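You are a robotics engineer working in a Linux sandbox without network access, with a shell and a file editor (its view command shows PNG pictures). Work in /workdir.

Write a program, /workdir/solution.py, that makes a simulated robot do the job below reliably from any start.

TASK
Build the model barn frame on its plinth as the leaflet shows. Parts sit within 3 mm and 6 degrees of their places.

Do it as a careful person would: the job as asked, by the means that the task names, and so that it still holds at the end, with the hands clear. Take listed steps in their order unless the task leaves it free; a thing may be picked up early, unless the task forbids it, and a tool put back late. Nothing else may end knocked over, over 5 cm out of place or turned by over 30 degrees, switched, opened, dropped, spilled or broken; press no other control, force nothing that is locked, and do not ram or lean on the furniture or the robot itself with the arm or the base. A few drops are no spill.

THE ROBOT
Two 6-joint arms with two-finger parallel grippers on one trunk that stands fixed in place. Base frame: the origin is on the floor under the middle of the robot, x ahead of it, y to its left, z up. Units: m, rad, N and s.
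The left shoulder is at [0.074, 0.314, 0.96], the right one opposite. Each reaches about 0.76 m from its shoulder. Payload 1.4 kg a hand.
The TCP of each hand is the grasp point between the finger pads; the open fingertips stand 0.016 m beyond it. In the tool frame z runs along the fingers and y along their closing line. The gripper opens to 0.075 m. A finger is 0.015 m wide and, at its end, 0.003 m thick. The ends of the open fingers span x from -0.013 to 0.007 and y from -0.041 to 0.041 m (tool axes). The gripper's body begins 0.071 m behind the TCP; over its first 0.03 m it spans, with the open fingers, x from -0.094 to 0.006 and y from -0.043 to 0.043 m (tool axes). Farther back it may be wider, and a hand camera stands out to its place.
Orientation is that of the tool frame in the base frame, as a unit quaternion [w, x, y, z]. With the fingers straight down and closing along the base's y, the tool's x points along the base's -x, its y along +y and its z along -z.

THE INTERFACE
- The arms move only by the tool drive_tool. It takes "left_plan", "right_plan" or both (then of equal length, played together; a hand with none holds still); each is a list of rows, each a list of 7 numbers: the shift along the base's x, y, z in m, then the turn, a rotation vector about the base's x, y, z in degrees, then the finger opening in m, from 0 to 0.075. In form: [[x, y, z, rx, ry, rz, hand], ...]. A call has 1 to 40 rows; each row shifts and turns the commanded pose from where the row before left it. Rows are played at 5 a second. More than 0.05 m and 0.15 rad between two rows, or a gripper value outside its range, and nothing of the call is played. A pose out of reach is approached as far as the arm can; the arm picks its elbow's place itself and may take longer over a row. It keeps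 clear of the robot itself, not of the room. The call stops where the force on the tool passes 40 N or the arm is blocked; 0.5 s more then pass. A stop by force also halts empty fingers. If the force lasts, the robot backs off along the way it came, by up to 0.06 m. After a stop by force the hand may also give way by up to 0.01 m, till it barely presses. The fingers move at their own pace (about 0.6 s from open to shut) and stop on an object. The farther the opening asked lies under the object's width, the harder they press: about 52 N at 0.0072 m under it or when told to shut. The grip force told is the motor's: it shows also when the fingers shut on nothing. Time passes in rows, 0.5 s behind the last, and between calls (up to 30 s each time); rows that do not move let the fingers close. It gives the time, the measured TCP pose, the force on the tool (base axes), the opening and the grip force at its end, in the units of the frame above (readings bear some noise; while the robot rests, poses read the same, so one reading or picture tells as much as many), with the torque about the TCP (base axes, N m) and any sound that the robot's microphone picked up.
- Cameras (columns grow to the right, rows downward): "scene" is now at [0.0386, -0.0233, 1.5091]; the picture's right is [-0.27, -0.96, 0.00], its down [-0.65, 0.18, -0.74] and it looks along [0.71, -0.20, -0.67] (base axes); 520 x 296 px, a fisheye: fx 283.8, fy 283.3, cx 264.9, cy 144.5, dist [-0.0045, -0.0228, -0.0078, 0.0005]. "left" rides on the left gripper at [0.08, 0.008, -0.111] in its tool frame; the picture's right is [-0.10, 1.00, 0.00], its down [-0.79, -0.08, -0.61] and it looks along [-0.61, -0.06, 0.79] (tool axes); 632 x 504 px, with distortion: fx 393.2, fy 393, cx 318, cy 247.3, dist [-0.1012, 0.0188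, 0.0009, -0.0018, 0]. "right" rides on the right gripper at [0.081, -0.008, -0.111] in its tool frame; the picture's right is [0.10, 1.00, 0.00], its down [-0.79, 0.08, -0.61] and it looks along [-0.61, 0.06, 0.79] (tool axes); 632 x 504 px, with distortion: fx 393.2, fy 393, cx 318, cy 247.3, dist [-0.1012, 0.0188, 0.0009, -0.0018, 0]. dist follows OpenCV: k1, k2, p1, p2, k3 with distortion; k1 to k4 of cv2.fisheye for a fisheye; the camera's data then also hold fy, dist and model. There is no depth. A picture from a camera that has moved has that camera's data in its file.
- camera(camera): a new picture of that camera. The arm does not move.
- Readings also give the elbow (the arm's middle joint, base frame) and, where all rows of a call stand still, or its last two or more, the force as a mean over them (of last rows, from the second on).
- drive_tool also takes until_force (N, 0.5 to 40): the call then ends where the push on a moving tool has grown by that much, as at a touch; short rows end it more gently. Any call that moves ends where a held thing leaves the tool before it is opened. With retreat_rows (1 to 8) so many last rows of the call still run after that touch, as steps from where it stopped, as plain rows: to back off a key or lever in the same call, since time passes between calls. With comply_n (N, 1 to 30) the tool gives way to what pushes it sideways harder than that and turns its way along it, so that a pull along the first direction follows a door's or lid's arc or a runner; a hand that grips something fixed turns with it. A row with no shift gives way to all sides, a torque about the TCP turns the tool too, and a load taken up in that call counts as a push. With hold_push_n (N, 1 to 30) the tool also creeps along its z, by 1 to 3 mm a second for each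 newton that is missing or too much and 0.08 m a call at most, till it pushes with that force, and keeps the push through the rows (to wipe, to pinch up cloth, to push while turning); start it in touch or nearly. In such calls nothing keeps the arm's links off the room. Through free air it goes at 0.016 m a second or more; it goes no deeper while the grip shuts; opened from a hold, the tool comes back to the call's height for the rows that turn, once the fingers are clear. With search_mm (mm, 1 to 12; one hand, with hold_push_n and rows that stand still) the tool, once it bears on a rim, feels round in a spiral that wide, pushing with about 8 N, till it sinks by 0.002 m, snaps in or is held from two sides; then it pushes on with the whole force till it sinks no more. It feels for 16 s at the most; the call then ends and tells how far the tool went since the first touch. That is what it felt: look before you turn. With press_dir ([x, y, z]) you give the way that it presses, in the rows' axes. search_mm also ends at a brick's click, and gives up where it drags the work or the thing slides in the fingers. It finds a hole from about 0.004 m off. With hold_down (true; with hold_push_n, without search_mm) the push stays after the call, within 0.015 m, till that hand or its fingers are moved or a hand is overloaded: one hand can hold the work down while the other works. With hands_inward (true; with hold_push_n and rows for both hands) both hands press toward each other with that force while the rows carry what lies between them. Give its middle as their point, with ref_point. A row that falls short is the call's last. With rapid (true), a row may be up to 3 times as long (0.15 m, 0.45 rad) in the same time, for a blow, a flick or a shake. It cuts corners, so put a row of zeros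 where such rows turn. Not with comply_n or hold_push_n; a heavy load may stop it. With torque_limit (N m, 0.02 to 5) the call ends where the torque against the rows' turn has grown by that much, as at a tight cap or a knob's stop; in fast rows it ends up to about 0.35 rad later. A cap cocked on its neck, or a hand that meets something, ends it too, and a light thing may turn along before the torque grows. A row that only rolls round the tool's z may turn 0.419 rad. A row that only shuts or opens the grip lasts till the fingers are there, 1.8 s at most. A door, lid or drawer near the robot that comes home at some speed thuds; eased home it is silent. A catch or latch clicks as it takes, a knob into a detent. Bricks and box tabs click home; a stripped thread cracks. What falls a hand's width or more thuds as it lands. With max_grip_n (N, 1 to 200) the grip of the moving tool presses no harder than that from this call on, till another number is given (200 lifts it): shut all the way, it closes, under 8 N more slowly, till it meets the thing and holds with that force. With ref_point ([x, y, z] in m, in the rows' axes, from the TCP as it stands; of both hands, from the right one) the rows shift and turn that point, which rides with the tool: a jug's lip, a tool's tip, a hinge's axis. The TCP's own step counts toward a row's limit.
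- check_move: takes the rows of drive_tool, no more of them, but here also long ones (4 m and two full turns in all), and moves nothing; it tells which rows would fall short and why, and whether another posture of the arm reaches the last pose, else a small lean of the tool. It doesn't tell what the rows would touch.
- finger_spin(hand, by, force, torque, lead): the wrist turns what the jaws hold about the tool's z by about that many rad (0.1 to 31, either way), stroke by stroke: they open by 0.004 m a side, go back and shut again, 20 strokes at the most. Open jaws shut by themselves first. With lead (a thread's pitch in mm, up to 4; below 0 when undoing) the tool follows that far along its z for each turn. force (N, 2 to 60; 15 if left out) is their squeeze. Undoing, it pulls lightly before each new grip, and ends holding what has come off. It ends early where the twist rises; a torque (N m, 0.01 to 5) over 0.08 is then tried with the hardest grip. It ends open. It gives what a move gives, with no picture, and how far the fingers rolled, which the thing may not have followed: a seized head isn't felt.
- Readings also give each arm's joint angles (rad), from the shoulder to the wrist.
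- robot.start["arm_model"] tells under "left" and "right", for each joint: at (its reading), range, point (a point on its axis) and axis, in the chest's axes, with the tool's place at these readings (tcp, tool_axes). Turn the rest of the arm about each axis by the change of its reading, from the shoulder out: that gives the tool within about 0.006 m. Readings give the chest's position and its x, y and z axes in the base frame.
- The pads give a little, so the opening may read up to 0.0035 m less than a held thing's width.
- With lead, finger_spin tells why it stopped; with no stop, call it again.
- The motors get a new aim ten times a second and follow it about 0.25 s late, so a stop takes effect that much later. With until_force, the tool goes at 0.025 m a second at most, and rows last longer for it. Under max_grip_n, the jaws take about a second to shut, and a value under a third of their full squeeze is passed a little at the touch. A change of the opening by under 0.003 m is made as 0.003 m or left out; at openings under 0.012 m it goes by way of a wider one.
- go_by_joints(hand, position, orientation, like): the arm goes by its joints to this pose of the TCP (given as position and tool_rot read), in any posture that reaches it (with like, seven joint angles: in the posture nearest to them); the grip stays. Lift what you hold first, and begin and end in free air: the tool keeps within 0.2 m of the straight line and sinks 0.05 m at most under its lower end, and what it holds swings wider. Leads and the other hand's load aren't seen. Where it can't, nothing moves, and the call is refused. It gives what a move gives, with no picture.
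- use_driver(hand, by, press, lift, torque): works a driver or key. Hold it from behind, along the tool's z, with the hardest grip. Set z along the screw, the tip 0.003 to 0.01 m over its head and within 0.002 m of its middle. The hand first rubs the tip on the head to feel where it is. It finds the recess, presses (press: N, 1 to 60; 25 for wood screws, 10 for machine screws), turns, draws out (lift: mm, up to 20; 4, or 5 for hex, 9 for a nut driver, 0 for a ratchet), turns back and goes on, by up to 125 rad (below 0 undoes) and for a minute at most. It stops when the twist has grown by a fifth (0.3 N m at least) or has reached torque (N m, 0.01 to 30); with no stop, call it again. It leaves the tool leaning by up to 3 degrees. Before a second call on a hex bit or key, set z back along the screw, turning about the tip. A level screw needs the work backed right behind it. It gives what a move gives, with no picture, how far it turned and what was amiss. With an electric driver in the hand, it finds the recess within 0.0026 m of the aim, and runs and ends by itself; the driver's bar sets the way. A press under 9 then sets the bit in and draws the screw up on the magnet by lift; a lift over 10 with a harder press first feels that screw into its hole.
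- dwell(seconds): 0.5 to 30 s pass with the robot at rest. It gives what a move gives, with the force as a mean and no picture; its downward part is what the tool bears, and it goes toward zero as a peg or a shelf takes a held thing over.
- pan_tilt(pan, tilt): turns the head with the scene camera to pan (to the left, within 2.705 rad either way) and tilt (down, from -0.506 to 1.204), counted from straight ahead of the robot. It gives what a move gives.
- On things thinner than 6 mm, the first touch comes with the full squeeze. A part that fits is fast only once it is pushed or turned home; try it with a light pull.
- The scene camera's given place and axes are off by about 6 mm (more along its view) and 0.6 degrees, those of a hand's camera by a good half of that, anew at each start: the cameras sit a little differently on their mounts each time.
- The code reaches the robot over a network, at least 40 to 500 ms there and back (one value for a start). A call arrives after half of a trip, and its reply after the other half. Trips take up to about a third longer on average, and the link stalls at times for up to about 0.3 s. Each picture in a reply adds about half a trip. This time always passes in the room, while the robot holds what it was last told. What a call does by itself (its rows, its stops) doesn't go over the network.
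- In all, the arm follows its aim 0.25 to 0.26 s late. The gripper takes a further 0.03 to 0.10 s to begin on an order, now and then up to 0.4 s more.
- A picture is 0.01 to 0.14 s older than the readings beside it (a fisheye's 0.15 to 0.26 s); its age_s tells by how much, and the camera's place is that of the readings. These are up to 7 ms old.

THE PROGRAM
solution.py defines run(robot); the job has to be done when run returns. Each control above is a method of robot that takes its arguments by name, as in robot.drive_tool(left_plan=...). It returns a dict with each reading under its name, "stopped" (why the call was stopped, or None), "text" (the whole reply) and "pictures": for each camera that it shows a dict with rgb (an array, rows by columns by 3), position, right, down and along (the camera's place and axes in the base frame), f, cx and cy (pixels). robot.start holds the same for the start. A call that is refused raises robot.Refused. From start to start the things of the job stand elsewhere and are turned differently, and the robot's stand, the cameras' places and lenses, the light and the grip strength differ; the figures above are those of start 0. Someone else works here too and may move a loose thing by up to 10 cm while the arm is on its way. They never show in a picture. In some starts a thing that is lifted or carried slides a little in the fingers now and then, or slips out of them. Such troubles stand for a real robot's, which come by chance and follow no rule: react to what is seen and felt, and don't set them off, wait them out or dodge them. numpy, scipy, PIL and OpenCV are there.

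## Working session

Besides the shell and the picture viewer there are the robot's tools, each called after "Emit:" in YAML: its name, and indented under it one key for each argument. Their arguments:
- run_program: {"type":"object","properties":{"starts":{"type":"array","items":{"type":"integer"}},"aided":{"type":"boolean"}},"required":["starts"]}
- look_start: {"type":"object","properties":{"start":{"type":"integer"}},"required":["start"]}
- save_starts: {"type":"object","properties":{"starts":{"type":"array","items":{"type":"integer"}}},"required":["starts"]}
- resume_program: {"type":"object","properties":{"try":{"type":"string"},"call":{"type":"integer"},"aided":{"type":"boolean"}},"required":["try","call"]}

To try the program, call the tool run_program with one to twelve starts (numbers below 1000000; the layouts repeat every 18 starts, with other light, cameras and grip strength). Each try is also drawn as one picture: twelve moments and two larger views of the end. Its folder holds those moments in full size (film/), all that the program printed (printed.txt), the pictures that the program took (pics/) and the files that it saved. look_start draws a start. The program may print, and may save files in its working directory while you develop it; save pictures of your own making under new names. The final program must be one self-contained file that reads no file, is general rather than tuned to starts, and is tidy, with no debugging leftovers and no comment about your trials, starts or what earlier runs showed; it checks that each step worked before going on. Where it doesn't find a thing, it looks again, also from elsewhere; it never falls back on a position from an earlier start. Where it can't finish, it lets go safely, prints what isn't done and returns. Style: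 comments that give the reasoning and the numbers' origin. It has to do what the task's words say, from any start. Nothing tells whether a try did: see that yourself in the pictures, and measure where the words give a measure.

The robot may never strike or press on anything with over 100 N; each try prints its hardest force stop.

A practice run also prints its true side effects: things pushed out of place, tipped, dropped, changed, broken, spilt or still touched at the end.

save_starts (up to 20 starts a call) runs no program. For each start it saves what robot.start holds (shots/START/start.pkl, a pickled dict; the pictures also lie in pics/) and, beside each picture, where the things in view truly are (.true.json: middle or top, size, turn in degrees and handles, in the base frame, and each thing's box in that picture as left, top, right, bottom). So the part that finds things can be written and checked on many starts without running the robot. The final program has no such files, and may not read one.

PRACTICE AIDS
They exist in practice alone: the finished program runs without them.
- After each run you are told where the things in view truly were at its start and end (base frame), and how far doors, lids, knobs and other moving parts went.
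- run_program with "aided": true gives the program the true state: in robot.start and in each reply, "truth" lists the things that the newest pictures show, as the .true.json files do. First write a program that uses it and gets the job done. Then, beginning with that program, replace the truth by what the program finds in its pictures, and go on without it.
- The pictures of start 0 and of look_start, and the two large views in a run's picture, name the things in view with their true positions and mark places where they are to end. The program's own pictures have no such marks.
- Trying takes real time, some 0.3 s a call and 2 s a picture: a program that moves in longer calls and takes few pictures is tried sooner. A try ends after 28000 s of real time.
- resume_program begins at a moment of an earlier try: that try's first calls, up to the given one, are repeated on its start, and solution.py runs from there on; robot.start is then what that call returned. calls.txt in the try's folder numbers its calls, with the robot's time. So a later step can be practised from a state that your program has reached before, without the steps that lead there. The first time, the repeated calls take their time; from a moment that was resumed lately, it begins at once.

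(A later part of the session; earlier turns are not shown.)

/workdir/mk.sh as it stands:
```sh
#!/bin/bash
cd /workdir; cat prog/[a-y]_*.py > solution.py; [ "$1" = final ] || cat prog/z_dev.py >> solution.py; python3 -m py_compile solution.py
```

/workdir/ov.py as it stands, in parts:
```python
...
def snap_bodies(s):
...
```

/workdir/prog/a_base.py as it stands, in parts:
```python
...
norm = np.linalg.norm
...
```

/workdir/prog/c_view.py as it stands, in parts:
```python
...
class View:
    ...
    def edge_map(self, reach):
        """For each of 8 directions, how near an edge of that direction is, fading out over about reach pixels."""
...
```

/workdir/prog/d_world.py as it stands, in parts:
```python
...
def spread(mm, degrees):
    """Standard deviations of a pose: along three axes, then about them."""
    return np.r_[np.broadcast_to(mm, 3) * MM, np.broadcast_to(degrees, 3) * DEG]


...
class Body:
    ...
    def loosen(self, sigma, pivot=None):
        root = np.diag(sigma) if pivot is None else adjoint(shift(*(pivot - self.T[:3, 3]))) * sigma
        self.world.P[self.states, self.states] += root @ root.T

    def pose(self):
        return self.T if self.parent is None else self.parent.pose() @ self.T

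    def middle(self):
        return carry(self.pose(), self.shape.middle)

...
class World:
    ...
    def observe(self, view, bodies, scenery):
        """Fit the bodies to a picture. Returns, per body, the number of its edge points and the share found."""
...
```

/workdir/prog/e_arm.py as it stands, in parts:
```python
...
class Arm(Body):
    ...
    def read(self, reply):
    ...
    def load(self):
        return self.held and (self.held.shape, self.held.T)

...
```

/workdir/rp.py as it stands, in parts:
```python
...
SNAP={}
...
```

```bash
cd /workdir; ./mk.sh && echo ok; cat tr.py; cat rp.py
```

```text
ok
# true errors on the plinth from the last truth of aided runs
import sys,glob,pickle,numpy as np
np.set_printoptions(suppress=True,precision=1,linewidth=200)
NOM={'barn post':[(x,y,71.5) for x in(-96,0,96) for y in(-48,48)],'wall plate':[(0,-48,115),(0,48,115)],'roof truss':[(x,0,154.5) for x in(-96,0,96)],'roof purlin':[(0,-38,162),(0,38,162)],'ridge beam':[(0,0,191)],'roof lantern':[(0,0,217.5)]}
for r in sys.argv[1:]:
    L=pickle.load(open(r+'/log.pkl','rb'))[1]; T=[e['truth'] for _,_,e in L if e.get('truth') and any(t['name']=='barn plinth' for t in e['truth'])][-1]
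    p=[t for t in T if t['name']=='barn plinth'][0]; a=np.radians(p['yaw']); R=np.array([[np.cos(a),np.sin(a),0],[-np.sin(a),np.cos(a),0],[0,0,1]]); print(r)
    for n,N in NOM.items():
        o=[]
        for t in T:
            if t['name']==n:
                c=R@(np.array(t['centre'])-[*p['centre'][:2],.74])*1e3; d=c-N; o.append(str(d[np.linalg.norm(d,axis=1).argmin()])+'t%d'%t['tilt'])
        print('  ',n,*o)
# replay: exec(open('rp.py').read()); job=replay('runs/011_start1',stop=N)
import os,io,contextlib
os.environ['REPLAY']='1'
exec(open('dv.py').read())
exec(open('prog/z_dev.py').read())
class Done(BaseException): pass
SNAP={}
def load(run):
    if not run.startswith('runs'): run=glob.glob('runs/%s_*'%run)[0]
    st,L,*S=pickle.load(open(run+'/log.pkl','rb')); files=[f for f in sorted(glob.glob(run+'/pics/*.png'),key=lambda f:int(f.split('/')[-1].split('_')[0])) if '/000_' not in f]; k=0
    for n,kw,e in L:
        for c,p in e['pictures'].items(): p['file']=files[k]; assert c in files[k].split('/')[-1],(c,files[k]); k+=1
    for s in (S[0] if S else []): s['pic']=L[s['n']-1][2]['pictures'][s['cam']]
    SNAP[run]=S[0] if S else None
    return st,L
def pic(e):
    return {c:dict(p,rgb=cv2.imread(p['file'])[...,::-1].copy()) for c,p in e['pictures'].items()}
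class Replay:
    class Refused(Exception): pass
    def __init__(s,run,stop): s.start,s.L=load(run); s.i=0; s.stop=stop or len(s.L)
    def __getattr__(s,name):
        def call(**kw):
            if s.i>=s.stop: raise Done()
            n,k,e=s.L[s.i]
            if n!=name or set(k)!=set(kw): print('DIVERGED at',s.i+1,n,name); raise Done()
            s.i+=1; return dict(e,pictures=pic(e))
        return call
def replay(run_,stop=None,tail=600):
    try: run(Replay(run_,stop))
    except Done: pass
    print(LAST['text'][-tail:]); return JOB[0]
```

Emit:
run_program:
  starts: [0,5,1,9]
  aided: true

```text
start 0: the program ran to its end; ended at 2656 s after 1287 calls; force stops 0; side effects: none; picture: runs/016_start0/film.png
truly, at the start (base frame, m): barn plinth middle [0.561, 0.108, 0.755], turned -97.0 degrees; barn post middle [0.433, 0.42, 0.805], turned -90.0 degrees; barn post middle [0.433, 0.365, 0.805], turned -90.0 degrees; barn post middle [0.432, 0.31, 0.805], turned -90.0 degrees; barn post middle [0.481, 0.419, 0.805], turned -90.0 degrees; barn post middle [0.481, 0.364, 0.805], turned -90.0 degrees; barn post middle [0.48, 0.309, 0.805], turned -90.0 degrees; wall plate middle [0.547, -0.069, 0.762], turned -4.0 degrees; wall plate middle [0.544, -0.113, 0.762], turned -4.0 degrees; roof truss middle [0.545, 0.364, 0.782], turned -90.0 degrees; roof truss middle [0.6, 0.364, 0.782], turned -90.0 degrees; roof truss middle [0.655, 0.364, 0.782], turned -90.0 degrees; roof purlin middle [0.542, -0.155, 0.765], turned -4.0 degrees; roof purlin middle [0.539, -0.195, 0.765], turned -4.0 degrees; ridge beam middle [0.536, -0.235, 0.768], turned -4.0 degrees; roof lantern middle [0.404, -0.279, 0.772], turned 14.0 degrees
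truly, at the end (base frame, m): barn plinth middle [0.439, 0.109, 0.755], turned -90.0 degrees; barn post middle [0.391, 0.012, 0.811], turned -89.0 degrees; barn post middle [0.487, 0.109, 0.811], turned 90.0 degrees; barn post middle [0.488, 0.013, 0.811], turned -90.0 degrees; barn post middle [0.39, 0.204, 0.811], turned -90.0 degrees; barn post middle [0.391, 0.108, 0.811], turned -90.0 degrees; barn post middle [0.486, 0.205, 0.811], turned 90.0 degrees; wall plate middle [0.391, 0.109, 0.855], turned 90.0 degrees; wall plate middle [0.487, 0.109, 0.855], turned 91.0 degrees; roof truss middle [0.439, 0.013, 0.894], turned -179.0 degrees; roof truss middle [0.439, 0.109, 0.894], turned -180.0 degrees; roof truss middle [0.438, 0.205, 0.894], turned -180.0 degrees; roof purlin middle [0.401, 0.109, 0.902], turned 90.0 degrees; roof purlin middle [0.477, 0.108, 0.902], turned 90.0 degrees; ridge beam middle [0.439, 0.109, 0.931], turned 90.0 degrees; roof lantern middle [0.438, 0.109, 0.957], turned 90.0 degrees
Setback: the purlin does not go home
!at 421
Setback: the purlin does not go home
!at 464
Setback: the purlin does not go home
!at 513
Setback: the purlin does not go home
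!at 574
Setback: the purlin does not go home
!at 620
Setback: the purlin does not go home
!at 672
Setback: the purlin does not go home
!at 718
Setback: the purlin does not go home
!at 767
Setback: the purlin does not go home
!at 825
Setback: the purlin does not go home
!at 892
Setback: the purlin does not go home
!at 938
Setback: the purlin does not go home
!at 999
calls 1287 pics 469 legs 31 cpu 208

start 5: the program ran to its end; ended at 2751 s after 1405 calls; force stops 0; side effects: none; picture: runs/016_start5/film.png
truly, at the start (base frame, m): barn plinth middle [0.508, 0.025, 0.755], turned 147.0 degrees; barn post middle [0.378, 0.315, 0.805], turned -90.0 degrees; barn post middle [0.378, 0.26, 0.805], turned -90.0 degrees; barn post middle [0.378, 0.205, 0.805], turned -90.0 degrees; barn post middle [0.426, 0.315, 0.805], turned -90.0 degrees; barn post middle [0.426, 0.26, 0.805], turned -90.0 degrees; barn post middle [0.426, 0.205, 0.805], turned -90.0 degrees; wall plate middle [0.49, -0.164, 0.762], turned 0.0 degrees; wall plate middle [0.49, -0.208, 0.762], turned 0.0 degrees; roof truss middle [0.49, 0.26, 0.782], turned -90.0 degrees; roof truss middle [0.545, 0.26, 0.782], turned -90.0 degrees; roof truss middle [0.6, 0.26, 0.782], turned -90.0 degrees; roof purlin middle [0.49, -0.25, 0.765], turned 0.0 degrees; roof purlin middle [0.49, -0.29, 0.765], turned 0.0 degrees; ridge beam middle [0.49, -0.331, 0.768], turned 0.0 degrees; roof lantern middle [0.372, -0.436, 0.754], turned 149.0 degrees
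truly, at the end (base frame, m): barn plinth middle [0.398, 0.011, 0.755], turned 89.0 degrees; barn post middle [0.443, -0.085, 0.811], turned -91.0 degrees; barn post middle [0.446, 0.011, 0.811], turned -91.0 degrees; barn post middle [0.347, -0.084, 0.811], turned 179.0 degrees; barn post middle [0.448, 0.107, 0.811], turned 89.0 degrees; barn post middle [0.35, 0.013, 0.811], turned -91.0 degrees; barn post middle [0.358, 0.386, 0.798], turned 63.0 degrees; wall plate middle [0.49, -0.164, 0.762], turned 0.0 degrees; wall plate middle [0.49, -0.208, 0.762], turned 0.0 degrees; roof truss middle [0.49, 0.26, 0.782], turned -90.0 degrees; roof truss middle [0.545, 0.26, 0.782], turned -90.0 degrees; roof truss middle [0.6, 0.26, 0.782], turned -90.0 degrees; roof purlin middle [0.49, -0.25, 0.765], turned 0.0 degrees; roof purlin middle [0.49, -0.29, 0.765], turned 0.0 degrees; ridge beam middle [0.49, -0.331, 0.768], turned 0.0 degrees; roof lantern middle [0.372, -0.436, 0.754], turned 149.0 degrees
Setback: the post does not go home
!at 253
Setback: the post does not go home
!at 326
Setback: the post does not go home
!at 390
Setback: the post does not go home
!at 454
Setback: the post does not go home
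!at 506
Setback: the post does not go home
!at 564
Setback: the post does not go home
!at 610
Setback: the post does not go home
!at 668
Setback: the post does not go home
!at 720
Setback: the post does not go home
!at 787
Setback: the post does not go home
!at 848
Setback: the post does not go home
!at 900
calls 1405 pics 504 legs 26 cpu 228

start 1: the program ran to its end; ended at 941 s after 432 calls; force stops 0; side effects: none; picture: runs/016_start1/film.png
truly, at the start (base frame, m): barn plinth middle [0.419, 0.022, 0.755], turned -99.0 degrees; barn post middle [0.278, 0.315, 0.805], turned -90.0 degrees; barn post middle [0.278, 0.26, 0.805], turned -90.0 degrees; barn post middle [0.278, 0.205, 0.805], turned -90.0 degrees; barn post middle [0.326, 0.315, 0.805], turned -90.0 degrees; barn post middle [0.326, 0.26, 0.805], turned -90.0 degrees; barn post middle [0.326, 0.205, 0.805], turned -90.0 degrees; wall plate middle [0.402, -0.168, 0.762], turned 3.0 degrees; wall plate middle [0.404, -0.212, 0.762], turned 3.0 degrees; roof truss middle [0.39, 0.26, 0.782], turned -90.0 degrees; roof truss middle [0.445, 0.26, 0.782], turned -90.0 degrees; roof truss middle [0.5, 0.26, 0.782], turned -90.0 degrees; roof purlin middle [0.406, -0.254, 0.765], turned 3.0 degrees; roof purlin middle [0.408, -0.294, 0.765], turned 3.0 degrees; ridge beam middle [0.41, -0.335, 0.768], turned 3.0 degrees; roof lantern middle [0.383, -0.393, 0.772], turned -163.0 degrees
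truly, at the end (base frame, m): barn plinth middle [0.325, 0.01, 0.755], turned -99.0 degrees; barn post middle [0.372, 0.003, 0.811], turned 171.0 degrees; barn post middle [0.358, -0.092, 0.811], turned -9.0 degrees; barn post middle [0.263, -0.077, 0.811], turned -9.0 degrees; barn post middle [0.387, 0.098, 0.811], turned 81.0 degrees; barn post middle [0.278, 0.018, 0.811], turned -99.0 degrees; barn post middle [0.292, 0.112, 0.811], turned -99.0 degrees; wall plate middle [0.373, 0.002, 0.855], turned 81.0 degrees; wall plate middle [0.278, 0.017, 0.855], turned 81.0 degrees; roof truss middle [0.311, -0.085, 0.894], turned 171.0 degrees; roof truss middle [0.325, 0.01, 0.894], turned 171.0 degrees; roof truss middle [0.34, 0.105, 0.894], turned 171.0 degrees; roof purlin middle [0.288, 0.015, 0.902], turned 81.0 degrees; roof purlin middle [0.363, 0.005, 0.902], turned 81.0 degrees; ridge beam middle [0.325, 0.01, 0.931], turned 81.0 degrees; roof lantern middle [0.325, 0.009, 0.957], turned 81.0 degrees
!STOP 185 stopped in row 8 (right hand): the held thing left the tool; the commanded pose is now the measured 
Setback: the right arm stopped: stopped in row 8 (right hand): the held thing left the tool; the commanded pos
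!at 185
!verified 193 plate [ 407.4 -213.3  756.9] yaw -0 up [ 0. -0.  1.] (2.5s)
The frame is built.
calls 432 pics 161 legs 17 cpu 75

start 9: the program ran to its end; ended at 1280 s after 651 calls; force stops 0; side effects: none; picture: runs/016_start9/film.png
truly, at the start (base frame, m): barn plinth middle [0.477, 0.015, 0.755], turned -91.0 degrees; barn post middle [0.331, 0.309, 0.805], turned -90.0 degrees; barn post middle [0.331, 0.254, 0.805], turned -90.0 degrees; barn post middle [0.331, 0.199, 0.805], turned -90.0 degrees; barn post middle [0.379, 0.309, 0.805], turned -90.0 degrees; barn post middle [0.379, 0.254, 0.805], turned -90.0 degrees; barn post middle [0.379, 0.199, 0.805], turned -90.0 degrees; wall plate middle [0.44, -0.164, 0.762], turned 0.0 degrees; wall plate middle [0.44, -0.208, 0.762], turned 0.0 degrees; roof truss middle [0.443, 0.254, 0.782], turned -90.0 degrees; roof truss middle [0.498, 0.254, 0.782], turned -90.0 degrees; roof truss middle [0.553, 0.254, 0.782], turned -90.0 degrees; roof purlin middle [0.44, -0.25, 0.765], turned 0.0 degrees; roof purlin middle [0.44, -0.29, 0.765], turned 0.0 degrees; ridge beam middle [0.44, -0.331, 0.768], turned 0.0 degrees; roof lantern middle [0.431, -0.382, 0.772], turned 124.0 degrees
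truly, at the end (base frame, m): barn plinth middle [0.335, 0.022, 0.755], turned -91.0 degrees; barn post middle [0.381, -0.075, 0.811], turned 179.0 degrees; barn post middle [0.285, -0.074, 0.811], turned -1.0 degrees; barn post middle [0.383, 0.021, 0.811], turned -91.0 degrees; barn post middle [0.384, 0.117, 0.811], turned 89.0 degrees; barn post middle [0.287, 0.022, 0.811], turned -1.0 degrees; barn post middle [0.288, 0.118, 0.811], turned -91.0 degrees; wall plate middle [0.287, 0.022, 0.855], turned 89.0 degrees; wall plate middle [0.383, 0.021, 0.855], turned 89.0 degrees; roof truss middle [0.334, -0.075, 0.894], turned 179.0 degrees; roof truss middle [0.335, 0.022, 0.894], turned 179.0 degrees; roof truss middle [0.337, 0.118, 0.894], turned 179.0 degrees; roof purlin middle [0.297, 0.021, 0.902], turned 89.0 degrees; roof purlin middle [0.373, 0.02, 0.902], turned 89.0 degrees; ridge beam middle [0.335, 0.021, 0.931], turned 89.0 degrees; roof lantern middle [0.335, 0.022, 0.957], turned -91.0 degrees
Setback: the plate does not go home
!at 306
Setback: the plate does not go home
!at 355
Setback: the plate does not go home
!at 419
The frame is built.
calls 651 pics 235 legs 19 cpu 103
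```

```bash
cd /workdir; sed -n '/LEG post/,$p' runs/016_start5/log.txt | awk '$1+0<260 || $1+0==0' | head -120 | cut -c1-200 | tail -75
```

```text
159 l  reach d[ 0.2  0.5 -0.3] err[ 0.1 -0.8 88.8][ 0.1  0.3 -0. ] post:98/0.64 low 
162 l  reach d[0.3 0.9 0.1] err[ 0.3 -0.2 47.7][ 0.1 -0.1 -0.1] post:118/0.66 low 
164 l  reach d[-0.2  0.  -0.3] err[-1.2  0.5 -0.7][ 0.1  0.5 -0.1] post:133/0.64 low 
167 l  pick  d[ 0.7  0.7 -0.2] slip[-0.2  1.  -0.6][-0.7 -0.2 -0. ] post:153/0.70 low 
169 l  put   d[2.2 0.1 0.4] err[-6.1 -4.1 49.5][-0.   0.  -0.3] slip[ 0.1  0.  -0.4][ 0.  -0.1  0. ] post:153/0.67 low 
172 l  put   d[-0.7 -0.7  0. ] err[-1.4  0.5 20.2][ 0.4  0.3 -0.4] slip[ 0.1 -0.  -0.2][ 0. -0. -0.] post:151/0.73 low 
175 l  put   d[-0.1 -0.1  0. ] err[ 1.  -0.2 23.2][-0.  -0.2  0.1] slip[ 0.  -0.  -0.1][ 0. -0. -0.] post:152/0.71 low 
177 lP put   d[-0.3  0.2  0.1] err[0.5 1.3 1.1][0.3 0.1 0.1] roof[0. 0. 0.] slip[ 0.8 -0.1 -0.1][ 0.1  0.4 -0. ] post:134/0.72 low 
180 l  put   d[ 0.3 -0.2 -0.9] SET[-0.2  0.2  0.2][-0.   0.1  0.1] post:120/0.56 low 
LEG post left cost 10.4 pitch 0 open 16/16 to [353.7 110.1 753.6] yaw -91 up [0. 0. 1.]  (0.0s)
182 l  reach d[ 0.2  0.4 -0.4] err[-0.3  2.8 91.1][ 0.2 -0.1  0.1] post:103/0.63 low 
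185 l  reach d[0.7 0.3 1. ] err[ 0.5  0.3 50. ][ 0.1 -0.1  0. ] post:118/0.57 low 
187 l  reach d[-0.4  0.6 -1. ] err[-0.4  0.9 -0.2][ 0.1 -0.   0. ] post:136/0.67 low 
190 l  pick  d[ 0.2 -0.1 -0.6] slip[-0.1  0.9 -0.2][-0.6 -0.2 -0.2] post:157/0.70 low 
192 l  put   d[ 0.7  1.8 -0.5] err[-1.5 -3.1 50.5][-0.2 -0.  -0.1] slip[ 0.1  0.  -0.3][-0.  -0.1 -0. ] post:151/0.67 low 
195 l  put   d[-0.1 -0.5  0.2] err[-0.6 -1.3 22.1][-0.1  0.1 -0.3] slip[ 0.1 -0.  -0.1][ 0. -0. -0.] post:153/0.69 low post:57/0.43
198 l  put   d[-0.3 -0.3 -0.1] err[ 0.7  0.4 22.9][ 0.1 -0.1 -0.3] slip[ 0.1 -0.  -0.1][0.  0.  0.1] post:154/0.55 low post:54/0.42
200 lP put   d[-0.3  0.2 -0.1] err[0.1 0.7 1.6][-0.2  0.3 -0.3] roof[0. 0. 0.] slip[ 0.2 -0.4  0.6][ 0.4 -0.2  0.1] post:130/0.72 low 
202 lP put   d[0.3 0.2 0.3] err[0.2 0.6 1.7][-0.2  0.2  0.4] roof[0. 0. 0.] slip[ 0.2 -0.4  0.5][ 0.3 -0.3  0.1] post:130/0.72 low 
206 l  put   d[0.6 0.2 0.1] err[-0.7  1.  21.4][0.  0.3 0.3] slip[ 0.1 -0.  -0.1][0. 0. 0.] post:154/0.57 low 
209 l  put   d[-0.4 -0.2 -0.2] err[ 1.3 -0.7 22.5][-0.1 -0.1 -0.1] slip[ 0.  -0.  -0.1][ 0. -0.  0.] post:152/0.55 low 
212 l  put   d[-0.1 -0.  -0.4] err[-1.  -0.1 20.9][ 0.2  0.1 -0.4] slip[ 0.  -0.  -0.1][ 0.  -0.   0.1] post:150/0.58 low post:51/0.42
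214 lP put   d[0.1 0.1 0.6] err[0.1 0.7 1.8][-0.2  0.2 -0.3] roof[0. 0. 0.] slip[ 0.1 -0.4  0.6][ 0.3 -0.3  0. ] post:130/0.72 low 
216 lP put   d[ 0.3 -0.3  0.8] err[0.2 0.7 1.9][-0.3  0.2  0.1] roof[0. 0. 0.] slip[-0.  -0.4  0.6][ 0.3 -0.3  0. ] post:130/0.73 low 
220 l  put   d[ 0.  -0.2 -0.1] err[ 2.7 -0.2 22.3][ 0.2 -0.2  0.1] slip[ 0.  -0.  -0.1][ 0. -0.  0.] post:151/0.56 low 
223 l  put   d[0.1 0.  0.2] err[-1.  -0.3 21.5][0.2 0.1 0.1] slip[ 0.  -0.  -0.1][ 0. -0.  0.] post:149/0.59 low post:51/0.39
225 lP put   d[-0.1  0.1  0.4] err[0.1 0.7 2. ][-0.2 -0.  -0.1] roof[0. 0. 0.] slip[ 0.  -0.3  0.6][ 0.3 -0.3  0.1] post:129/0.70 low 
227 lP put   d[ 0.1 -0.   0.8] err[0.2 0.8 1.9][-0.2 -0.  -0.1] roof[0. 0. 0.] slip[-0.  -0.3  0.6][ 0.3 -0.3  0.1] post:131/0.70 low 
231 l  put   d[0.4 0.  0.3] err[-0.2  0.6 20.7][ 0.  -0.1 -0.1] slip[ 0.  -0.  -0.1][ 0. -0.  0.] post:144/0.60 low 
233 lP put   d[-0.4  0.3 -0.1] err[0.1 0.6 2. ][-0.4  0.  -0.1] roof[0. 0. 0.] slip[-0.2 -0.3  0.6][ 0.3 -0.5  0. ] post:131/0.70 low 
235 lP put   d[-0.4  0.3 -0.1] err[0.2 0.7 2. ][-0.4 -0.  -0.1] roof[0. 0. 0.] slip[-0.2 -0.3  0.6][ 0.3 -0.4  0. ] post:131/0.71 low 
239 l  put   d[-0.1  0.1 -0.3] err[-0.8  0.8 21.6][ 0.1  0.4 -0. ] slip[ 0.  -0.  -0.1][ 0. -0.  0.] post:147/0.60 low 
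242 l  put   d[-0.3  0.2 -0.2] err[-1.  -1.1 21.2][-0.2 -0.3 -0.1] slip[ 0. -0. -0.][ 0. -0.  0.] post:147/0.60 low post:53/0.41
245 l  put   d[-0.1 -0.5  0.4] err[ 1.9  0.  23.1][ 0.2 -0.  -0.1] slip[ 0. -0. -0.][ 0. -0.  0.] post:143/0.57 low 
248 l  put   d[-0.   0.6 -0.2] err[-0.3  1.  23.2][0.2 0.1 0. ] slip[ 0. -0. -0.][ 0. -0.  0.] post:143/0.61 low 
250 lP put   d[0.2 0.  0. ] err[0.2 1.  2.2][-0.2  0.1 -0. ] roof[0. 0. 0.] slip[-0.  -0.2  0.6][ 0.2 -0.3  0.1] post:129/0.69 low 
252 lP put   d[-0.1  0.1  0. ] err[0.2 1.  2.2][-0.2  0.1 -0. ] roof[0. 0. 0.] slip[-0.1 -0.2  0.5][ 0.2 -0.4  0. ] post:130/0.70 low 
Setback: the post does not go home
!at 253
LEG post left cost 10.2 pitch 1 open -13/16 to [353.7 110.  753.6] yaw -1 up [ 0. -0.  1.]  (0.0s)
256 l  put   d[-0.3 -0.3 -0.2] err[ 0.3 -2.4 52.6][-0.8  0.1  0.1] slip[ 0. -0. -0.][ 0. -0.  0.] post:145/0.55 low 
259 l  put   d[-0.5 -0.1 -0. ] err[-3.  -0.8 21.3][-0.1  0.7 -0.5] slip[ 0. -0. -0.][ 0. -0.  0.] post:147/0.57 low 
Setback: the post does not go home
!at 326
LEG post left cost 16.2 pitch 1 open -13/16 to [353.8 109.9 753.6] yaw -91 up [0. 0. 1.]  (0.0s)
Setback: the post does not go home
!at 390
LEG post left cost 16.2 pitch 1 open -13/16 to [353.8 109.9 753.6] yaw -1 up [ 0. -0.  1.]  (0.0s)
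Setback: the post does not go home
!at 454
LEG post left cost 22.2 pitch 1 open -13/16 to [353.8 109.9 753.6] yaw -91 up [0. 0. 1.]  (0.0s)
Setback: the post does not go home
!at 506
LEG post left cost 22.2 pitch 1 open -13/16 to [353.8 109.9 753.5] yaw -1 up [ 0. -0.  1.]  (0.0s)
Setback: the post does not go home
!at 564
LEG post left cost 28.2 pitch 1 open -13/16 to [353.8 109.9 753.5] yaw -91 up [0. 0. 1.]  (0.0s)
Setback: the post does not go home
!at 610
LEG post left cost 28.2 pitch 1 open -13/16 to [353.8 109.8 753.5] yaw -1 up [ 0. -0.  1.]  (0.0s)
Setback: the post does not go home
!at 668
LEG post left cost 34.2 pitch 1 open -13/16 to [353.8 109.8 753.5] yaw -91 up [0. 0. 1.]  (0.0s)
Setback: the post does not go home
!at 720
LEG post left cost 34.2 pitch 1 open -13/16 to [353.8 109.8 753.5] yaw -1 up [ 0. -0.  1.]  (0.0s)
Setback: the post does not go home
!at 787
LEG post left cost 40.2 pitch 1 open -13/16 to [353.9 109.8 753.5] yaw -91 up [0. 0. 1.]  (0.0s)
Setback: the post does not go home
!at 848
LEG post left cost 40.2 pitch 1 open -13/16 to [353.9 109.8 753.5] yaw -1 up [ 0. -0.  1.]  (0.0s)
Setback: the post does not go home
!at 900
LEG post left cost 46.2 pitch 1 open -13/16 to [353.9 109.8 753.5] yaw -91 up [0. 0. 1.]  (0.0s)
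```

```bash
cd /workdir; awk '($1+0>=365 && $1+0<=425) || /LEG purlin/' runs/016_start0/log.txt | cut -c1-190 | head -32; echo; awk '($1+0>=255 && $1+0<=306) || /LEG plate/' runs/016_start9/log.txt | cut -c1-190
```

```text
LEG purlin right cost 16.2 pitch 40 open 16/16 to [480.1 105.6 894.1] yaw 90 up [-0.  0.  1.]  (0.0s)
LEG purlin right cost 13.2 pitch 30 open 16/16 to [404.2 105.  894.1] yaw 90 up [-0.  0.  1.]  (0.0s)
367 r  reach d[-0.3  0.5 -0. ] err[-0.3  1.4 16.6][0.4 0.1 0.3] purlin:169/0.78 low 
369 r  reach d[-0.4 -0.1 -0.5] err[ 2.3 -1.   2.1][-0.  -0.2 -0.1] purlin:176/0.80 low 
372 r  pick  d[-0.2 -0.4  0. ] slip[ 0.7  0.2 -1.4][-1.   0.1  0.1] purlin:124/0.76 low 
375 r  put   d[ 0.8 -0.9 -1.3] err[ 0.   0.9 43.3][-0.2 -0.3  0.5] slip[ 0.1 -0.1 -0.4][-0.   0.1  0.1] purlin:127/0.73 low 
378 r  put   d[-0.3 -0.1  0.2] err[ 0.3 -0.9 13.7][-0.4 -0.1  0. ] slip[ 0.  -0.  -0.2][-0.  0.  0.] purlin:124/0.72 low 
380 rP put   d[0.5 0.1 0.1] err[ 0.5 -0.1  3. ][ 0.4 -0.3  0.2] roof[ 0.1 -0.  -0.1] slip[ 0.  -0.1 -0. ][0.1 0.1 0. ] purlin:125/0.78 low 
382 rP put   d[-0.5  0.3  0.4] err[0.6 0.3 1.6][-0.1 -0.7  0.2] roof[ 1.  -0.3 -0. ] slip[ 0.2 -0.1  0.3][0.1 0.9 0. ] purlin:119/0.78 low 
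386 r  put   d[ 0.5 -0.8 -0.7] err[ 0.8 -0.4 14.8][-0.4 -0.1  0.2] slip[ 0.  -0.  -0.1][ 0.  0. -0.] purlin:127/0.57 low 
389 r  put   d[ 0.4 -0.2  0.5] err[ 0.6 -0.7 16.9][ 0.  -0.  -0.1] slip[ 0.  -0.  -0.1][ 0.  0. -0.] purlin:125/0.57 low post:41/0.40
391 rP put   d[-0.8  0.3 -0.3] err[0.6 1.  1.7][-0.2 -0.1  0.1] roof[ 0.5 -0.2 -0.1] slip[ 0.  -0.   0.4][ 0.   0.7 -0. ] purlin:124/0.75 low 
393 rP put   d[ 0.4 -0.1 -0.5] err[0.6 0.6 2.3][ 0.2 -0.7  0.1] roof[-0.  -0.4 -0. ] slip[ 0.  -0.   0.4][-0.1  0.7  0. ] purlin:124/0.77 low 
397 r  put   d[ 0.4 -0.4 -0. ] err[ 0.6 -0.  15.7][ 0.  -0.1  0.2] slip[ 0.  -0.  -0.1][ 0.1  0.  -0. ] purlin:125/0.65 low 
399 rP put   d[-0.1 -0.1  0.1] err[0.6 0.5 1.6][-0.3 -0.4  0.2] roof[ 0.2 -0.2 -0.1] slip[0.4 0.1 0.6][ 0.   1.  -0.1] purlin:120/0.78 low 
401 rP put   d[0.2 0.  0.5] err[0.7 0.9 1.8][ 0.1 -0.1  0.1] roof[ 0.9 -0.7 -0. ] slip[0.1 0.  0.7][-0.1  1.2  0. ] purlin:122/0.76 low 
405 r  put   d[ 0.6 -0.5 -0.2] err[ 0.4 -0.9 15.4][ 0.2 -0.2 -0.2] slip[ 0.  -0.  -0.1][-0.  0.  0.] purlin:127/0.55 low 
408 r  put   d[-0.7  0.4 -0.3] err[ 0.3 -0.6 14.8][-0.1  0.3 -0. ] slip[ 0. -0. -0.][0. 0. 0.] purlin:125/0.57 low 
410 rP put   d[ 0.7 -0.3 -0. ] err[0.5 1.  2.1][-0.1 -0.3  0.2] roof[ 0.8 -0.4 -0.1] slip[-0.   0.   0.6][-0.1  1.   0. ] purlin:123/0.76 low 
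412 rP put   d[ 1.  -0.1  0.3] err[0.5 0.9 1.9][ 0.1 -0.7  0.2] roof[ 1.7 -1.7 -0.1] slip[0.  0.  0.5][-0.1  1.   0. ] purlin:123/0.76 low 
416 r  put   d[ 0.9 -0.5  0.1] err[ 0.9  0.2 16.4][ 0.   0.1 -0. ] slip[ 0. -0. -0.][ 0.  0. -0.] purlin:129/0.58 low 
418 rP put   d[-0.8  1.1 -0.3] err[0.3 1.6 1.9][-0.  -0.5  0.3] roof[ 1.8 -0.2 -0.2] slip[0.1 0.  0.5][-0.1  1.   0. ] purlin:128/0.75 low 
420 rP put   d[0.1 0.6 0.1] err[0.5 1.8 2. ][ 0.2 -1.1  0.2] roof[ 2.2 -1.6 -0.1] slip[ 0.  -0.   0.7][-0.   1.2 -0. ] purlin:125/0.75 low 
LEG purlin right cost 17.3 pitch 31 open -9/16 to [404.1 105.1 894.1] yaw 90 up [-0.  0.  1.]  (0.0s)
424 r  put   d[ 1.6 -1.4 -0.7] err[ 0.4 -1.  40.2][-0.5 -0.2  0.2] slip[ 0.  -0.  -0.1][ 0.  0. -0.] purlin:128/0.54 low 
LEG purlin right cost 23.3 pitch 31 open -9/16 to [404.1 105.2 894.1] yaw 90 up [-0.  0.  1.]  (0.0s)
LEG purlin right cost 29.3 pitch 31 open -9/16 to [404.1 105.3 894. ] yaw 90 up [-0.  0.  1.]  (0.0s)
LEG purlin right cost 35.3 pitch 31 open -9/16 to [404.1 105.3 894. ] yaw 91 up [-0.  0.  1.]  (0.0s)
LEG purlin right cost 41.3 pitch 31 open -9/16 to [404.1 105.3 894. ] yaw 91 up [-0.  0.  1.]  (0.0s)
LEG purlin right cost 47.3 pitch 31 open -9/16 to [404.1 105.3 894. ] yaw 91 up [-0.  0.  1.]  (0.0s)
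LEG purlin right cost 53.3 pitch 31 open -9/16 to [404.1 105.3 894. ] yaw 91 up [-0.  0.  1.]  (0.0s)
LEG purlin right cost 59.3 pitch 31 open -9/16 to [404.1 105.3 894. ] yaw 91 up [-0.  0.  1.]  (0.0s)

LEG plate right cost 11.1 pitch 20 open 16/16 to [382.3  23.3 849.7] yaw 89 up [0. 0. 1.]  (0.0s)
LEG plate right cost 10.6 pitch 10 open 16/16 to [286.3  24.9 849.8] yaw 89 up [0. 0. 1.]  (0.0s)
256 r  put   d[ 0.2 -0.1  0.6] err[ 0.7  0.7 26.2][ 0.2 -0.2 -0.1] slip[ 0.1 -0.  -0.1][ 0.1  0.  -0. ] plate:128/0.84 low 
259 r  put   d[-0.2 -0.1 -0.4] err[ 0.4  0.  25.2][-0.1 -0.1 -0.1] slip[ 0.  -0.  -0.1][ 0.1  0.  -0. ] plate:120/0.83 low 
261 rP put   d[0.9 0.4 0.4] err[ 0.2 -2.   2.1][-0.5  0.2  0. ] roof[ 0.6 -0.3 -0.3] slip[ 0.1 -0.  -0.4][-0.3  0.3  0. ] plate:108/0.78 low 
263 rP put   d[0.6 0.  0.4] err[ 0.2 -2.   2. ][-0.4  0.3  0. ] roof[ 0.5 -0.3 -0.3] slip[ 0.2  0.  -0.4][-0.4  0.3  0.1] plate:108/0.79 low 
267 r  put   d[0.3 0.  0.5] err[ 1.   0.  24.7][-0.  -0.1  0.4] slip[ 0.  -0.  -0.1][ 0.1  0.  -0. ] plate:123/0.79 low 
270 r  put   d[ 0.4 -0.1 -0.2] err[-0.2  0.2 25.6][ 0.1 -0.1 -0. ] slip[ 0. -0. -0.][ 0.  0. -0.] plate:126/0.78 low 
272 rP put   d[-0.6  0.1 -0.3] err[ 0.5 -1.1  2.1][-0.5  0.4 -0.2] roof[ 0.5 -0.3 -0.2] slip[-0.1 -0.  -0.3][-0.2  0.2  0. ] plate:106/0.77 low 
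274 rP put   d[ 0.3 -0.4 -0.3] err[ 0.8 -0.3  2. ][-0.5  0.4 -0.1] roof[-0.2 -0.2 -0.1] slip[-0.1 -0.  -0.4][-0.2  0.3  0. ] plate:109/0.79 low 
278 r  put   d[0.2 0.3 0.2] err[-0.5 -1.3 22.9][-0.3  0.2  0. ] slip[ 0. -0. -0.][ 0.  0. -0.] plate:129/0.81 low 
281 r  put   d[-0.1  0.1 -0.2] err[ 0.9 -0.2 24.6][-0.  -0.1 -0.4] slip[ 0. -0. -0.][ 0.  0. -0.] plate:129/0.84 low 
284 r  put   d[ 0.5 -0.6  0.3] err[-1.  -0.3 22.3][-0.6  0.   0.2] slip[ 0. -0. -0.][ 0.  0. -0.] plate:129/0.83 low 
287 r  put   d[ 0.2 -0.1  0. ] err[ 0.2  0.8 26.3][0.3 0.1 0.1] slip[ 0. -0. -0.][ 0.  0. -0.] plate:127/0.77 low 
289 rP put   d[-0.   0.7  0.3] err[-0. -2.  2.][-0.3  0.3  0.1] roof[ 0.6 -0.3 -0.3] slip[ 0.   0.  -0.3][-0.1  0.4  0. ] plate:118/0.75 low 
291 rP put   d[0.4 0.2 0.3] err[-0.1 -1.5  2. ][-0.4  0.1  0. ] roof[ 0.6 -0.3 -0.3] slip[-0.1 -0.  -0.3][-0.1  0.5  0. ] plate:117/0.75 low 
295 r  put   d[-0.2  0.1 -0.1] err[ 1.1  0.4 25.9][ 0.2 -0.2 -0.2] slip[ 0. -0. -0.][ 0.  0. -0.] plate:128/0.78 low 
298 r  put   d[ 0.1  0.5 -0.3] err[-0.8 -1.3 22.3][-0.5  0.1  0.1] slip[ 0. -0. -0.][ 0.  0. -0.] plate:129/0.77 low 
301 r  put   d[ 0.4 -0.7 -0.3] err[-0.2 -0.4 23.8][-0.1  0.   0.1] slip[ 0. -0. -0.][ 0.  0. -0.] plate:129/0.74 low 
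303 rP put   d[ 0.   0.5 -0. ] err[1.  0.8 2. ][-0.3  0.2 -0. ] roof[ 0.  -0.2 -0.1] slip[ 0.1  0.  -0.2][-0.1  0.3  0. ] plate:108/0.81 low 
305 rP put   d[-0.  -0.3  0.1] err[ 0.9 -0.5  2.2][-0.4  0.4 -0.1] roof[ 0.6 -0.4 -0.3] slip[ 0.2  0.  -0.3][-0.3  0.4  0. ] plate:111/0.83 low 
LEG plate right cost 16.3 pitch 8 open -13/16 to [286.3  24.8 849.8] yaw 89 up [0. 0. 1.]  (0.0s)
LEG plate right cost 22.3 pitch 8 open -13/16 to [286.3  24.8 849.8] yaw 89 up [0. 0. 1.]  (0.0s)
LEG plate right cost 28.3 pitch 6 open -13/16 to [286.3  24.8 849.8] yaw 89 up [0. 0. 1.]  (0.0s)
```

```bash
cd /workdir; cat > x1.py <<'E'
# est - truth of (held part - plinth), in tool axes
import sys,glob,pickle,numpy as np
np.set_printoptions(suppress=True,precision=1,linewidth=200)
NAME={'post':('barn post',57.5),'plate':('wall plate',5),'truss':('roof truss',34.5),'purlin':('roof purlin',8),'ridge':('ridge beam',11),'lantern':('roof lantern',24.5)}
for r in sys.argv[1:]:
    st,L,S=pickle.load(open(r+'/log.pkl','rb')); rows={}
    for s in S:
        tr=L[s['n']-1][2].get('truth') or []
        pl=[t for t in tr if t['name']=='barn plinth']; held=[b for b in s['things'] if b[2]=='hand' and b[0] in NAME]
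        P=[b for b in s['things'] if b[0]=='plinth']
        if not pl or not held or not P or P[0][3][0]<150: continue
        k,T=held[0][:2]; c=T[:3,3]+T[:3,2]*NAME[k][1]*1e-3-(P[0][1][:3,3]+[0,0,.015])
        d=np.array([c-(np.array(t['centre'])-pl[0]['centre']) for t in tr if t['name']==NAME[k][0]])
        if not len(d): continue
        d=d[np.linalg.norm(d,axis=1).argmin()]*1e3
        rows.setdefault(k,[]).append(np.r_[d[2],s['eye'][:3,:3].T@d])
    print(r,pl[0]['centre'] if pl else '')
    for k,v in rows.items(): print('  %-8s'%k,len(v),'z,cam',np.median(v,0),np.std(v,0))
E
python3 x1.py runs/016_start{0,1,5,9} runs/015_start{2,16}
```

```text
runs/016_start0 [0.439, 0.109, 0.755]
  post     34 z,cam [ 0.1 -0.1 -0.  -0.2] [1.5 0.4 1.4 0.8]
  plate    7 z,cam [0.1 0.1 0.  0.3] [0.2 0.3 0.2 0.5]
  truss    6 z,cam [ 0.3 -0.2  0.2 -0.1] [0.1 0.3 0.2 0.2]
  purlin   6 z,cam [-0.3 -0.3  0.4  0.6] [0.1 0.1 0.3 0.2]
runs/016_start1 [0.325, 0.01, 0.755]
  post     26 z,cam [ 0.3 -0.2  0.3 -0.2] [0.3 0.4 0.5 0.3]
  plate    8 z,cam [-0.5  0.2 -0.1  0.8] [0.5 0.2 0.4 0.4]
  truss    9 z,cam [ 0.3 -0.3  0.3 -0. ] [0.1 0.4 0.2 0.4]
  purlin   5 z,cam [-0.3  0.3 -0.2  0.1] [0.2 0.2 0.2 0.3]
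  lantern  5 z,cam [ 0.9 -0.2  0.3 -0.8] [0.3 0.3 0.1 0.3]
runs/016_start5 [0.398, 0.011, 0.755]
  post     459 z,cam [ 3.7 -0.6  0.9 -3.9] [1.3 0.5 0.9 1.4]
runs/016_start9 [0.335, 0.022, 0.755]
  post     27 z,cam [ 0.6 -0.1  0.3 -0.7] [0.6 0.4 0.6 0.6]
  plate    80 z,cam [ 1.8 -0.1  0.2 -2.4] [1.1 0.3 0.6 1.3]
  truss    5 z,cam [ 0.1  0.4 -0.1 -0.6] [0.4 0.3 0.4 0.3]
runs/015_start2 [0.441, 0.113, 0.755]
  post     32 z,cam [ 0.3  0.4  0.2 -0.2] [0.7 0.3 0.6 0.6]
  plate    19 z,cam [0.  0.3 0.1 0.4] [0.5 0.4 0.4 0.8]
  truss    11 z,cam [ 0.1 -0.1  0.  -0.5] [0.3 0.2 0.3 0.3]
  purlin   118 z,cam [0.6 0.7 4.1 1.8] [0.7 0.5 1.7 1.3]
runs/015_start16 [0.353, 0.161, 0.755]
  post     28 z,cam [ 0.8 -0.4 -0.1 -0.9] [1.1 0.4 0.5 1.1]
  plate    8 z,cam [ 0.4 -0.6 -0.1 -0.9] [0.2 0.3 0.3 0.2]
  truss    14 z,cam [ 0.4 -0.6  0.2 -0.2] [0.3 0.7 0.4 0.5]
  purlin   3 z,cam [ 0.5 -0.7  1.   0.3] [1.  0.2 1.2 0.4]
```

```bash
cd /workdir; cat dv.py | head -30; cat ov.py; grep -n "put" runs/016_start5/log.txt | sed -n '30,32p'
```

```text
import os
os.environ['OMP_NUM_THREADS']=os.environ['OPENBLAS_NUM_THREADS']='1'
import glob,pickle,json,time,sys,types
exec(''.join(open(f).read() for f in sorted(glob.glob('/workdir/prog/[a-y]_*.py'))))
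np.set_printoptions(suppress=True,linewidth=170,precision=2)
def draw(view,edges,sc=2,gam=.7,crop=None,flip=True):
    im=cv2.resize(((view.rgb[...,::-1]/255.)**gam*255).astype(np.uint8),None,fx=sc,fy=sc,interpolation=cv2.INTER_CUBIC)
    if edges is not None and len(edges.owner):
        w=edges.measure(.8)[1]
        for p,k in zip(view.pixels(edges.points()),w):
            x,y=np.round((p+.5)*sc-.5).astype(int); im[max(y-1,0):y+1,max(x-1,0):x+1]=(255,80,0) if k>.3 else (0,0,255)
    if not view.fisheye and flip: im=im[::-1,::-1]
    if crop is not None: im=im[int(crop[1]*sc):int(crop[3]*sc),int(crop[0]*sc):int(crop[2]*sc)]
    return np.ascontiguousarray(im)
def sheet(ims,cols,f='tmp/a.png',width=1900):
    H=max(i.shape[0] for i in ims); W=max(i.shape[1] for i in ims); ims=[np.pad(i,((0,H-i.shape[0]),(0,W-i.shape[1]),(0,0))) for i in ims]
    while len(ims)%cols: ims.append(ims[0]*0)
    im=np.vstack([np.hstack(ims[i:i+cols]) for i in range(0,len(ims),cols)]); k=min(1,width/im.shape[1],2000/im.shape[0])
    cv2.imwrite(f,cv2.resize(im,None,fx=k,fy=k,interpolation=cv2.INTER_AREA))
# ov.py run [-c cols] [-z x0,y0,x1,y1] [-r] n1 n2 ... : overlays of snapshots
exec(open('rp.py').read())
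TABLE=Shape([(box((200,780),(-600,700),(-20,0)),MAT)],.02)
FING={(s,c):finger_shape(s,c) for s in (1,-1) for c in (True,False)}
def snap_bodies(s):
    w=World(); cam=Body(w,'camera',None,s['eye'],spread(0,0)); v=View(dict(s['pic'],rgb=cv2.imread(s['pic']['file'])[...,::-1].copy()),cam)
    B=[]; O=[]; k=0; side=1 if s['cam']=='left' else -1
    for kind,T,par,_ in s['things']:
        sh=TABLE if kind=='table' else SHAPES.get(kind)
        if kind=='finger':
            sg=(1,-1)[k%2]; sd=side if k<2 else -side; k+=1; sh=FING[sg,sg==sd]
        (O if kind in('table','hand','leaflet') or k>2 else B).append(Body(w,kind,None,T,spread(0,0),sh))
    return w,v,B,O
if __name__=='__main__' and len(sys.argv)>2:
    a=sys.argv[1:]; run_=a.pop(0); st,L=load(run_); S={s['n']:s for s in list(SNAP.values())[0]}; cols=3; crop=None; raw=False; ims=[]
    while a:
        x=a.pop(0)
        if x=='-c': cols=int(a.pop(0))
        elif x=='-z': crop=list(map(int,a.pop(0).split(',')))
        elif x=='-r': raw=not raw
        else:
            w,v,B,O=snap_bodies(S[int(x)]); im=draw(v,None if raw else Edges(v,B,O),3 if crop else 2,crop=crop); cv2.putText(im,x,(5,30),0,1,(255,0,255),2); ims.append(im)
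    sheet(ims,cols,width=1600)
89:198 l  put   d[-0.3 -0.3 -0.1] err[ 0.7  0.4 22.9][ 0.1 -0.1 -0.3] slip[ 0.1 -0.  -0.1][0.  0.  0.1] post:154/0.55 low post:54/0.42
90:200 lP put   d[-0.3  0.2 -0.1] err[0.1 0.7 1.6][-0.2  0.3 -0.3] roof[0. 0. 0.] slip[ 0.2 -0.4  0.6][ 0.4 -0.2  0.1] post:130/0.72 low 
91:202 lP put   d[0.3 0.2 0.3] err[0.2 0.6 1.7][-0.2  0.2  0.4] roof[0. 0. 0.] slip[ 0.2 -0.4  0.5][ 0.3 -0.3  0.1] post:130/0.72 low 
```

```bash
cd /workdir; python3 ov.py runs/016_start5 -c 2 -z 200,130,440,400 -r 248 2>&1 | tail -2; cp tmp/a.png tmp/b.png; python3 ov.py runs/016_start5 -c 2 -z 200,130,440,400 248 900 | tail -2
```

```text
Traceback (most recent call last):
  File "/workdir/ov.py", line 22, in <module>
    w,v,B,O=snap_bodies(S[int(x)]); im=draw(v,None if raw else Edges(v,B,O),3 if crop else 2,crop=crop); cv2.putText(im,x,(5,30),0,1,(255,0,255),2); ims.append(im)
                        ~^^^^^^^^
KeyError: 900
```

```bash
cd /workdir; python3 ov.py runs/016_start5 -c 3 -z 200,170,440,470 -r 248 -r 190 248
```

```text
(no output)
```

View /workdir/tmp/a.png

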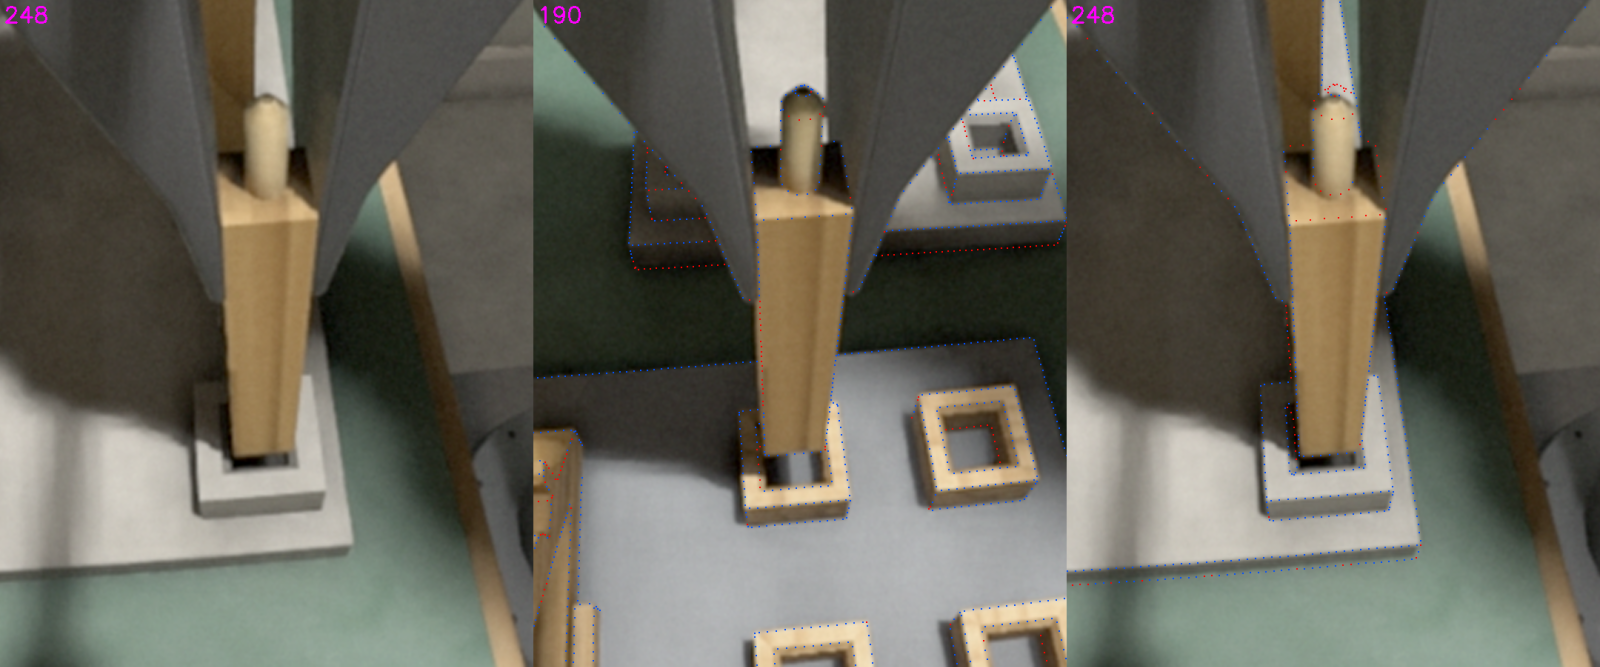

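```bash
cd /workdir; cat > x2.py <<'E'
import sys
args=sys.argv[1:]; sys.argv=sys.argv[:1]
exec(open('ov.py').read())
NAME={'post':('barn post',57.5),'plate':('wall plate',5),'truss':('roof truss',34.5),'purlin':('roof purlin',8),'ridge':('ridge beam',11),'lantern':('roof lantern',24.5)}
np.set_printoptions(precision=1)
for r in args:
    st,L=load(r); rows={}; cnt=collections.Counter()
    for s in SNAP[r]:
        tr=L[s['n']-1][2].get('truth') or []
        pl=[t for t in tr if t['name']=='barn plinth']; held=[i for i,b in enumerate(s['things']) if b[2]=='hand' and b[0] in NAME]
        P=[b for b in s['things'] if b[0]=='plinth']
        if not pl or not held or not P or P[0][3][0]<150: continue
        k=s['things'][held[0]][0]; cnt[k]+=1
        if cnt[k]>12: continue
        o=[]
        for gam in (1,2.2):
            w,v,B,O=snap_bodies(s); O+=[b for b in B if b.kind=='finger']; h=B[held[0]]; B=[b for b in B if b.kind!='finger']
            v.edge_map(2); v.image=cv2.GaussianBlur((255*(v.rgb/255.)**gam).astype(np.float32),(0,0),.7)
            v.camera.loosen(spread(1,.2)); h.loosen(spread(3,1.5),h.middle())
            w.observe(v,B,O); T=h.pose()
            c=T[:3,3]+T[:3,2]*NAME[k][1]*1e-3-(P[0][1][:3,3]+[0,0,.015])
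            d=np.array([c-(np.array(t['centre'])-pl[0]['centre']) for t in tr if t['name']==NAME[k][0]])
            d=d[np.linalg.norm(d,axis=1).argmin()]*1e3; o+=list(s['eye'][:3,:3].T@d)
        rows.setdefault(k,[]).append(o)
    print(r)
    for k,v in rows.items(): print('  %-8s'%k,len(v),np.median(v,0),np.std(v,0))
E
python3 x2.py runs/016_start{0,1} > tmp/o1 2>&1 & python3 x2.py runs/016_start{5,9} runs/015_start16; wait; cat tmp/o1
```

```text
runs/016_start5
  post     12 [-0.4 -0.1  0.2 -0.4 -0.1 -0.6] [0.4 0.6 0.7 0.4 0.6 0.8]
runs/016_start9
  post     12 [-0.1  0.6 -1.5 -0.   0.4 -0.8] [0.5 0.6 0.9 0.5 0.6 0.4]
  plate    12 [ 0.1 -0.2 -1.2  0.1 -0.3 -2.5] [0.2 0.6 1.8 0.3 0.5 1.9]
  truss    5 [ 0.4 -0.1 -0.7  0.4 -0.1 -0.6] [0.2 0.3 0.3 0.3 0.3 0.3]
runs/015_start16
  post     12 [-0.3 -0.3 -1.9 -0.3 -0.2 -0.8] [0.3 0.4 0.5 0.3 0.4 0.3]
  plate    8 [-0.6 -0.2 -1.1 -0.8 -0.4  0.4] [0.3 0.3 0.3 0.4 0.2 0.3]
  truss    12 [-0.5  0.4 -0.2 -0.5  0.5 -0.4] [0.7 0.4 0.5 0.7 0.4 0.4]
  purlin   3 [-0.9  0.5  0.2 -1.  -0.1  1.2] [0.2 3.3 0.2 0.2 3.  0.3]
runs/016_start0
  post     12 [-0.2 -0.2 -0.1 -0.2 -0.1 -0.6] [0.3 0.1 0.5 0.3 0.2 0.6]
  plate    7 [ 0.2 -0.1  0.8 -0.   0.   0.6] [0.4 0.5 1.  0.4 0.4 0.9]
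  truss    6 [-0.1  0.4 -0.3 -0.1  0.4 -0.4] [0.3 0.2 0.2 0.3 0.2 0.2]
  purlin   6 [-0.4  0.3  0.6 -0.5 -0.2  1.7] [0.2 0.3 0.2 0.1 0.3 0.2]
runs/016_start1
  post     12 [ 0.1  0.  -1.5  0.3  0.1 -2.2] [0.4 0.5 0.7 0.4 1.  1.4]
  plate    8 [ 0.2 -0.1  0.4  0.2 -0.1  0.8] [0.2 0.5 0.5 0.3 0.5 0.3]
  truss    9 [-0.4  0.2  0.1 -0.4  0.3 -0. ] [0.3 0.2 0.4 0.4 0.2 0.4]
  purlin   5 [ 0.5 -0.3  0.5  0.6 -1.   0.5] [0.3 1.1 1.  0.2 1.  0.5]
  lantern  5 [-0.2  0.3 -0.9 -0.2  0.3 -0.8] [0.3 0.1 0.3 0.3 0.1 0.3]
```

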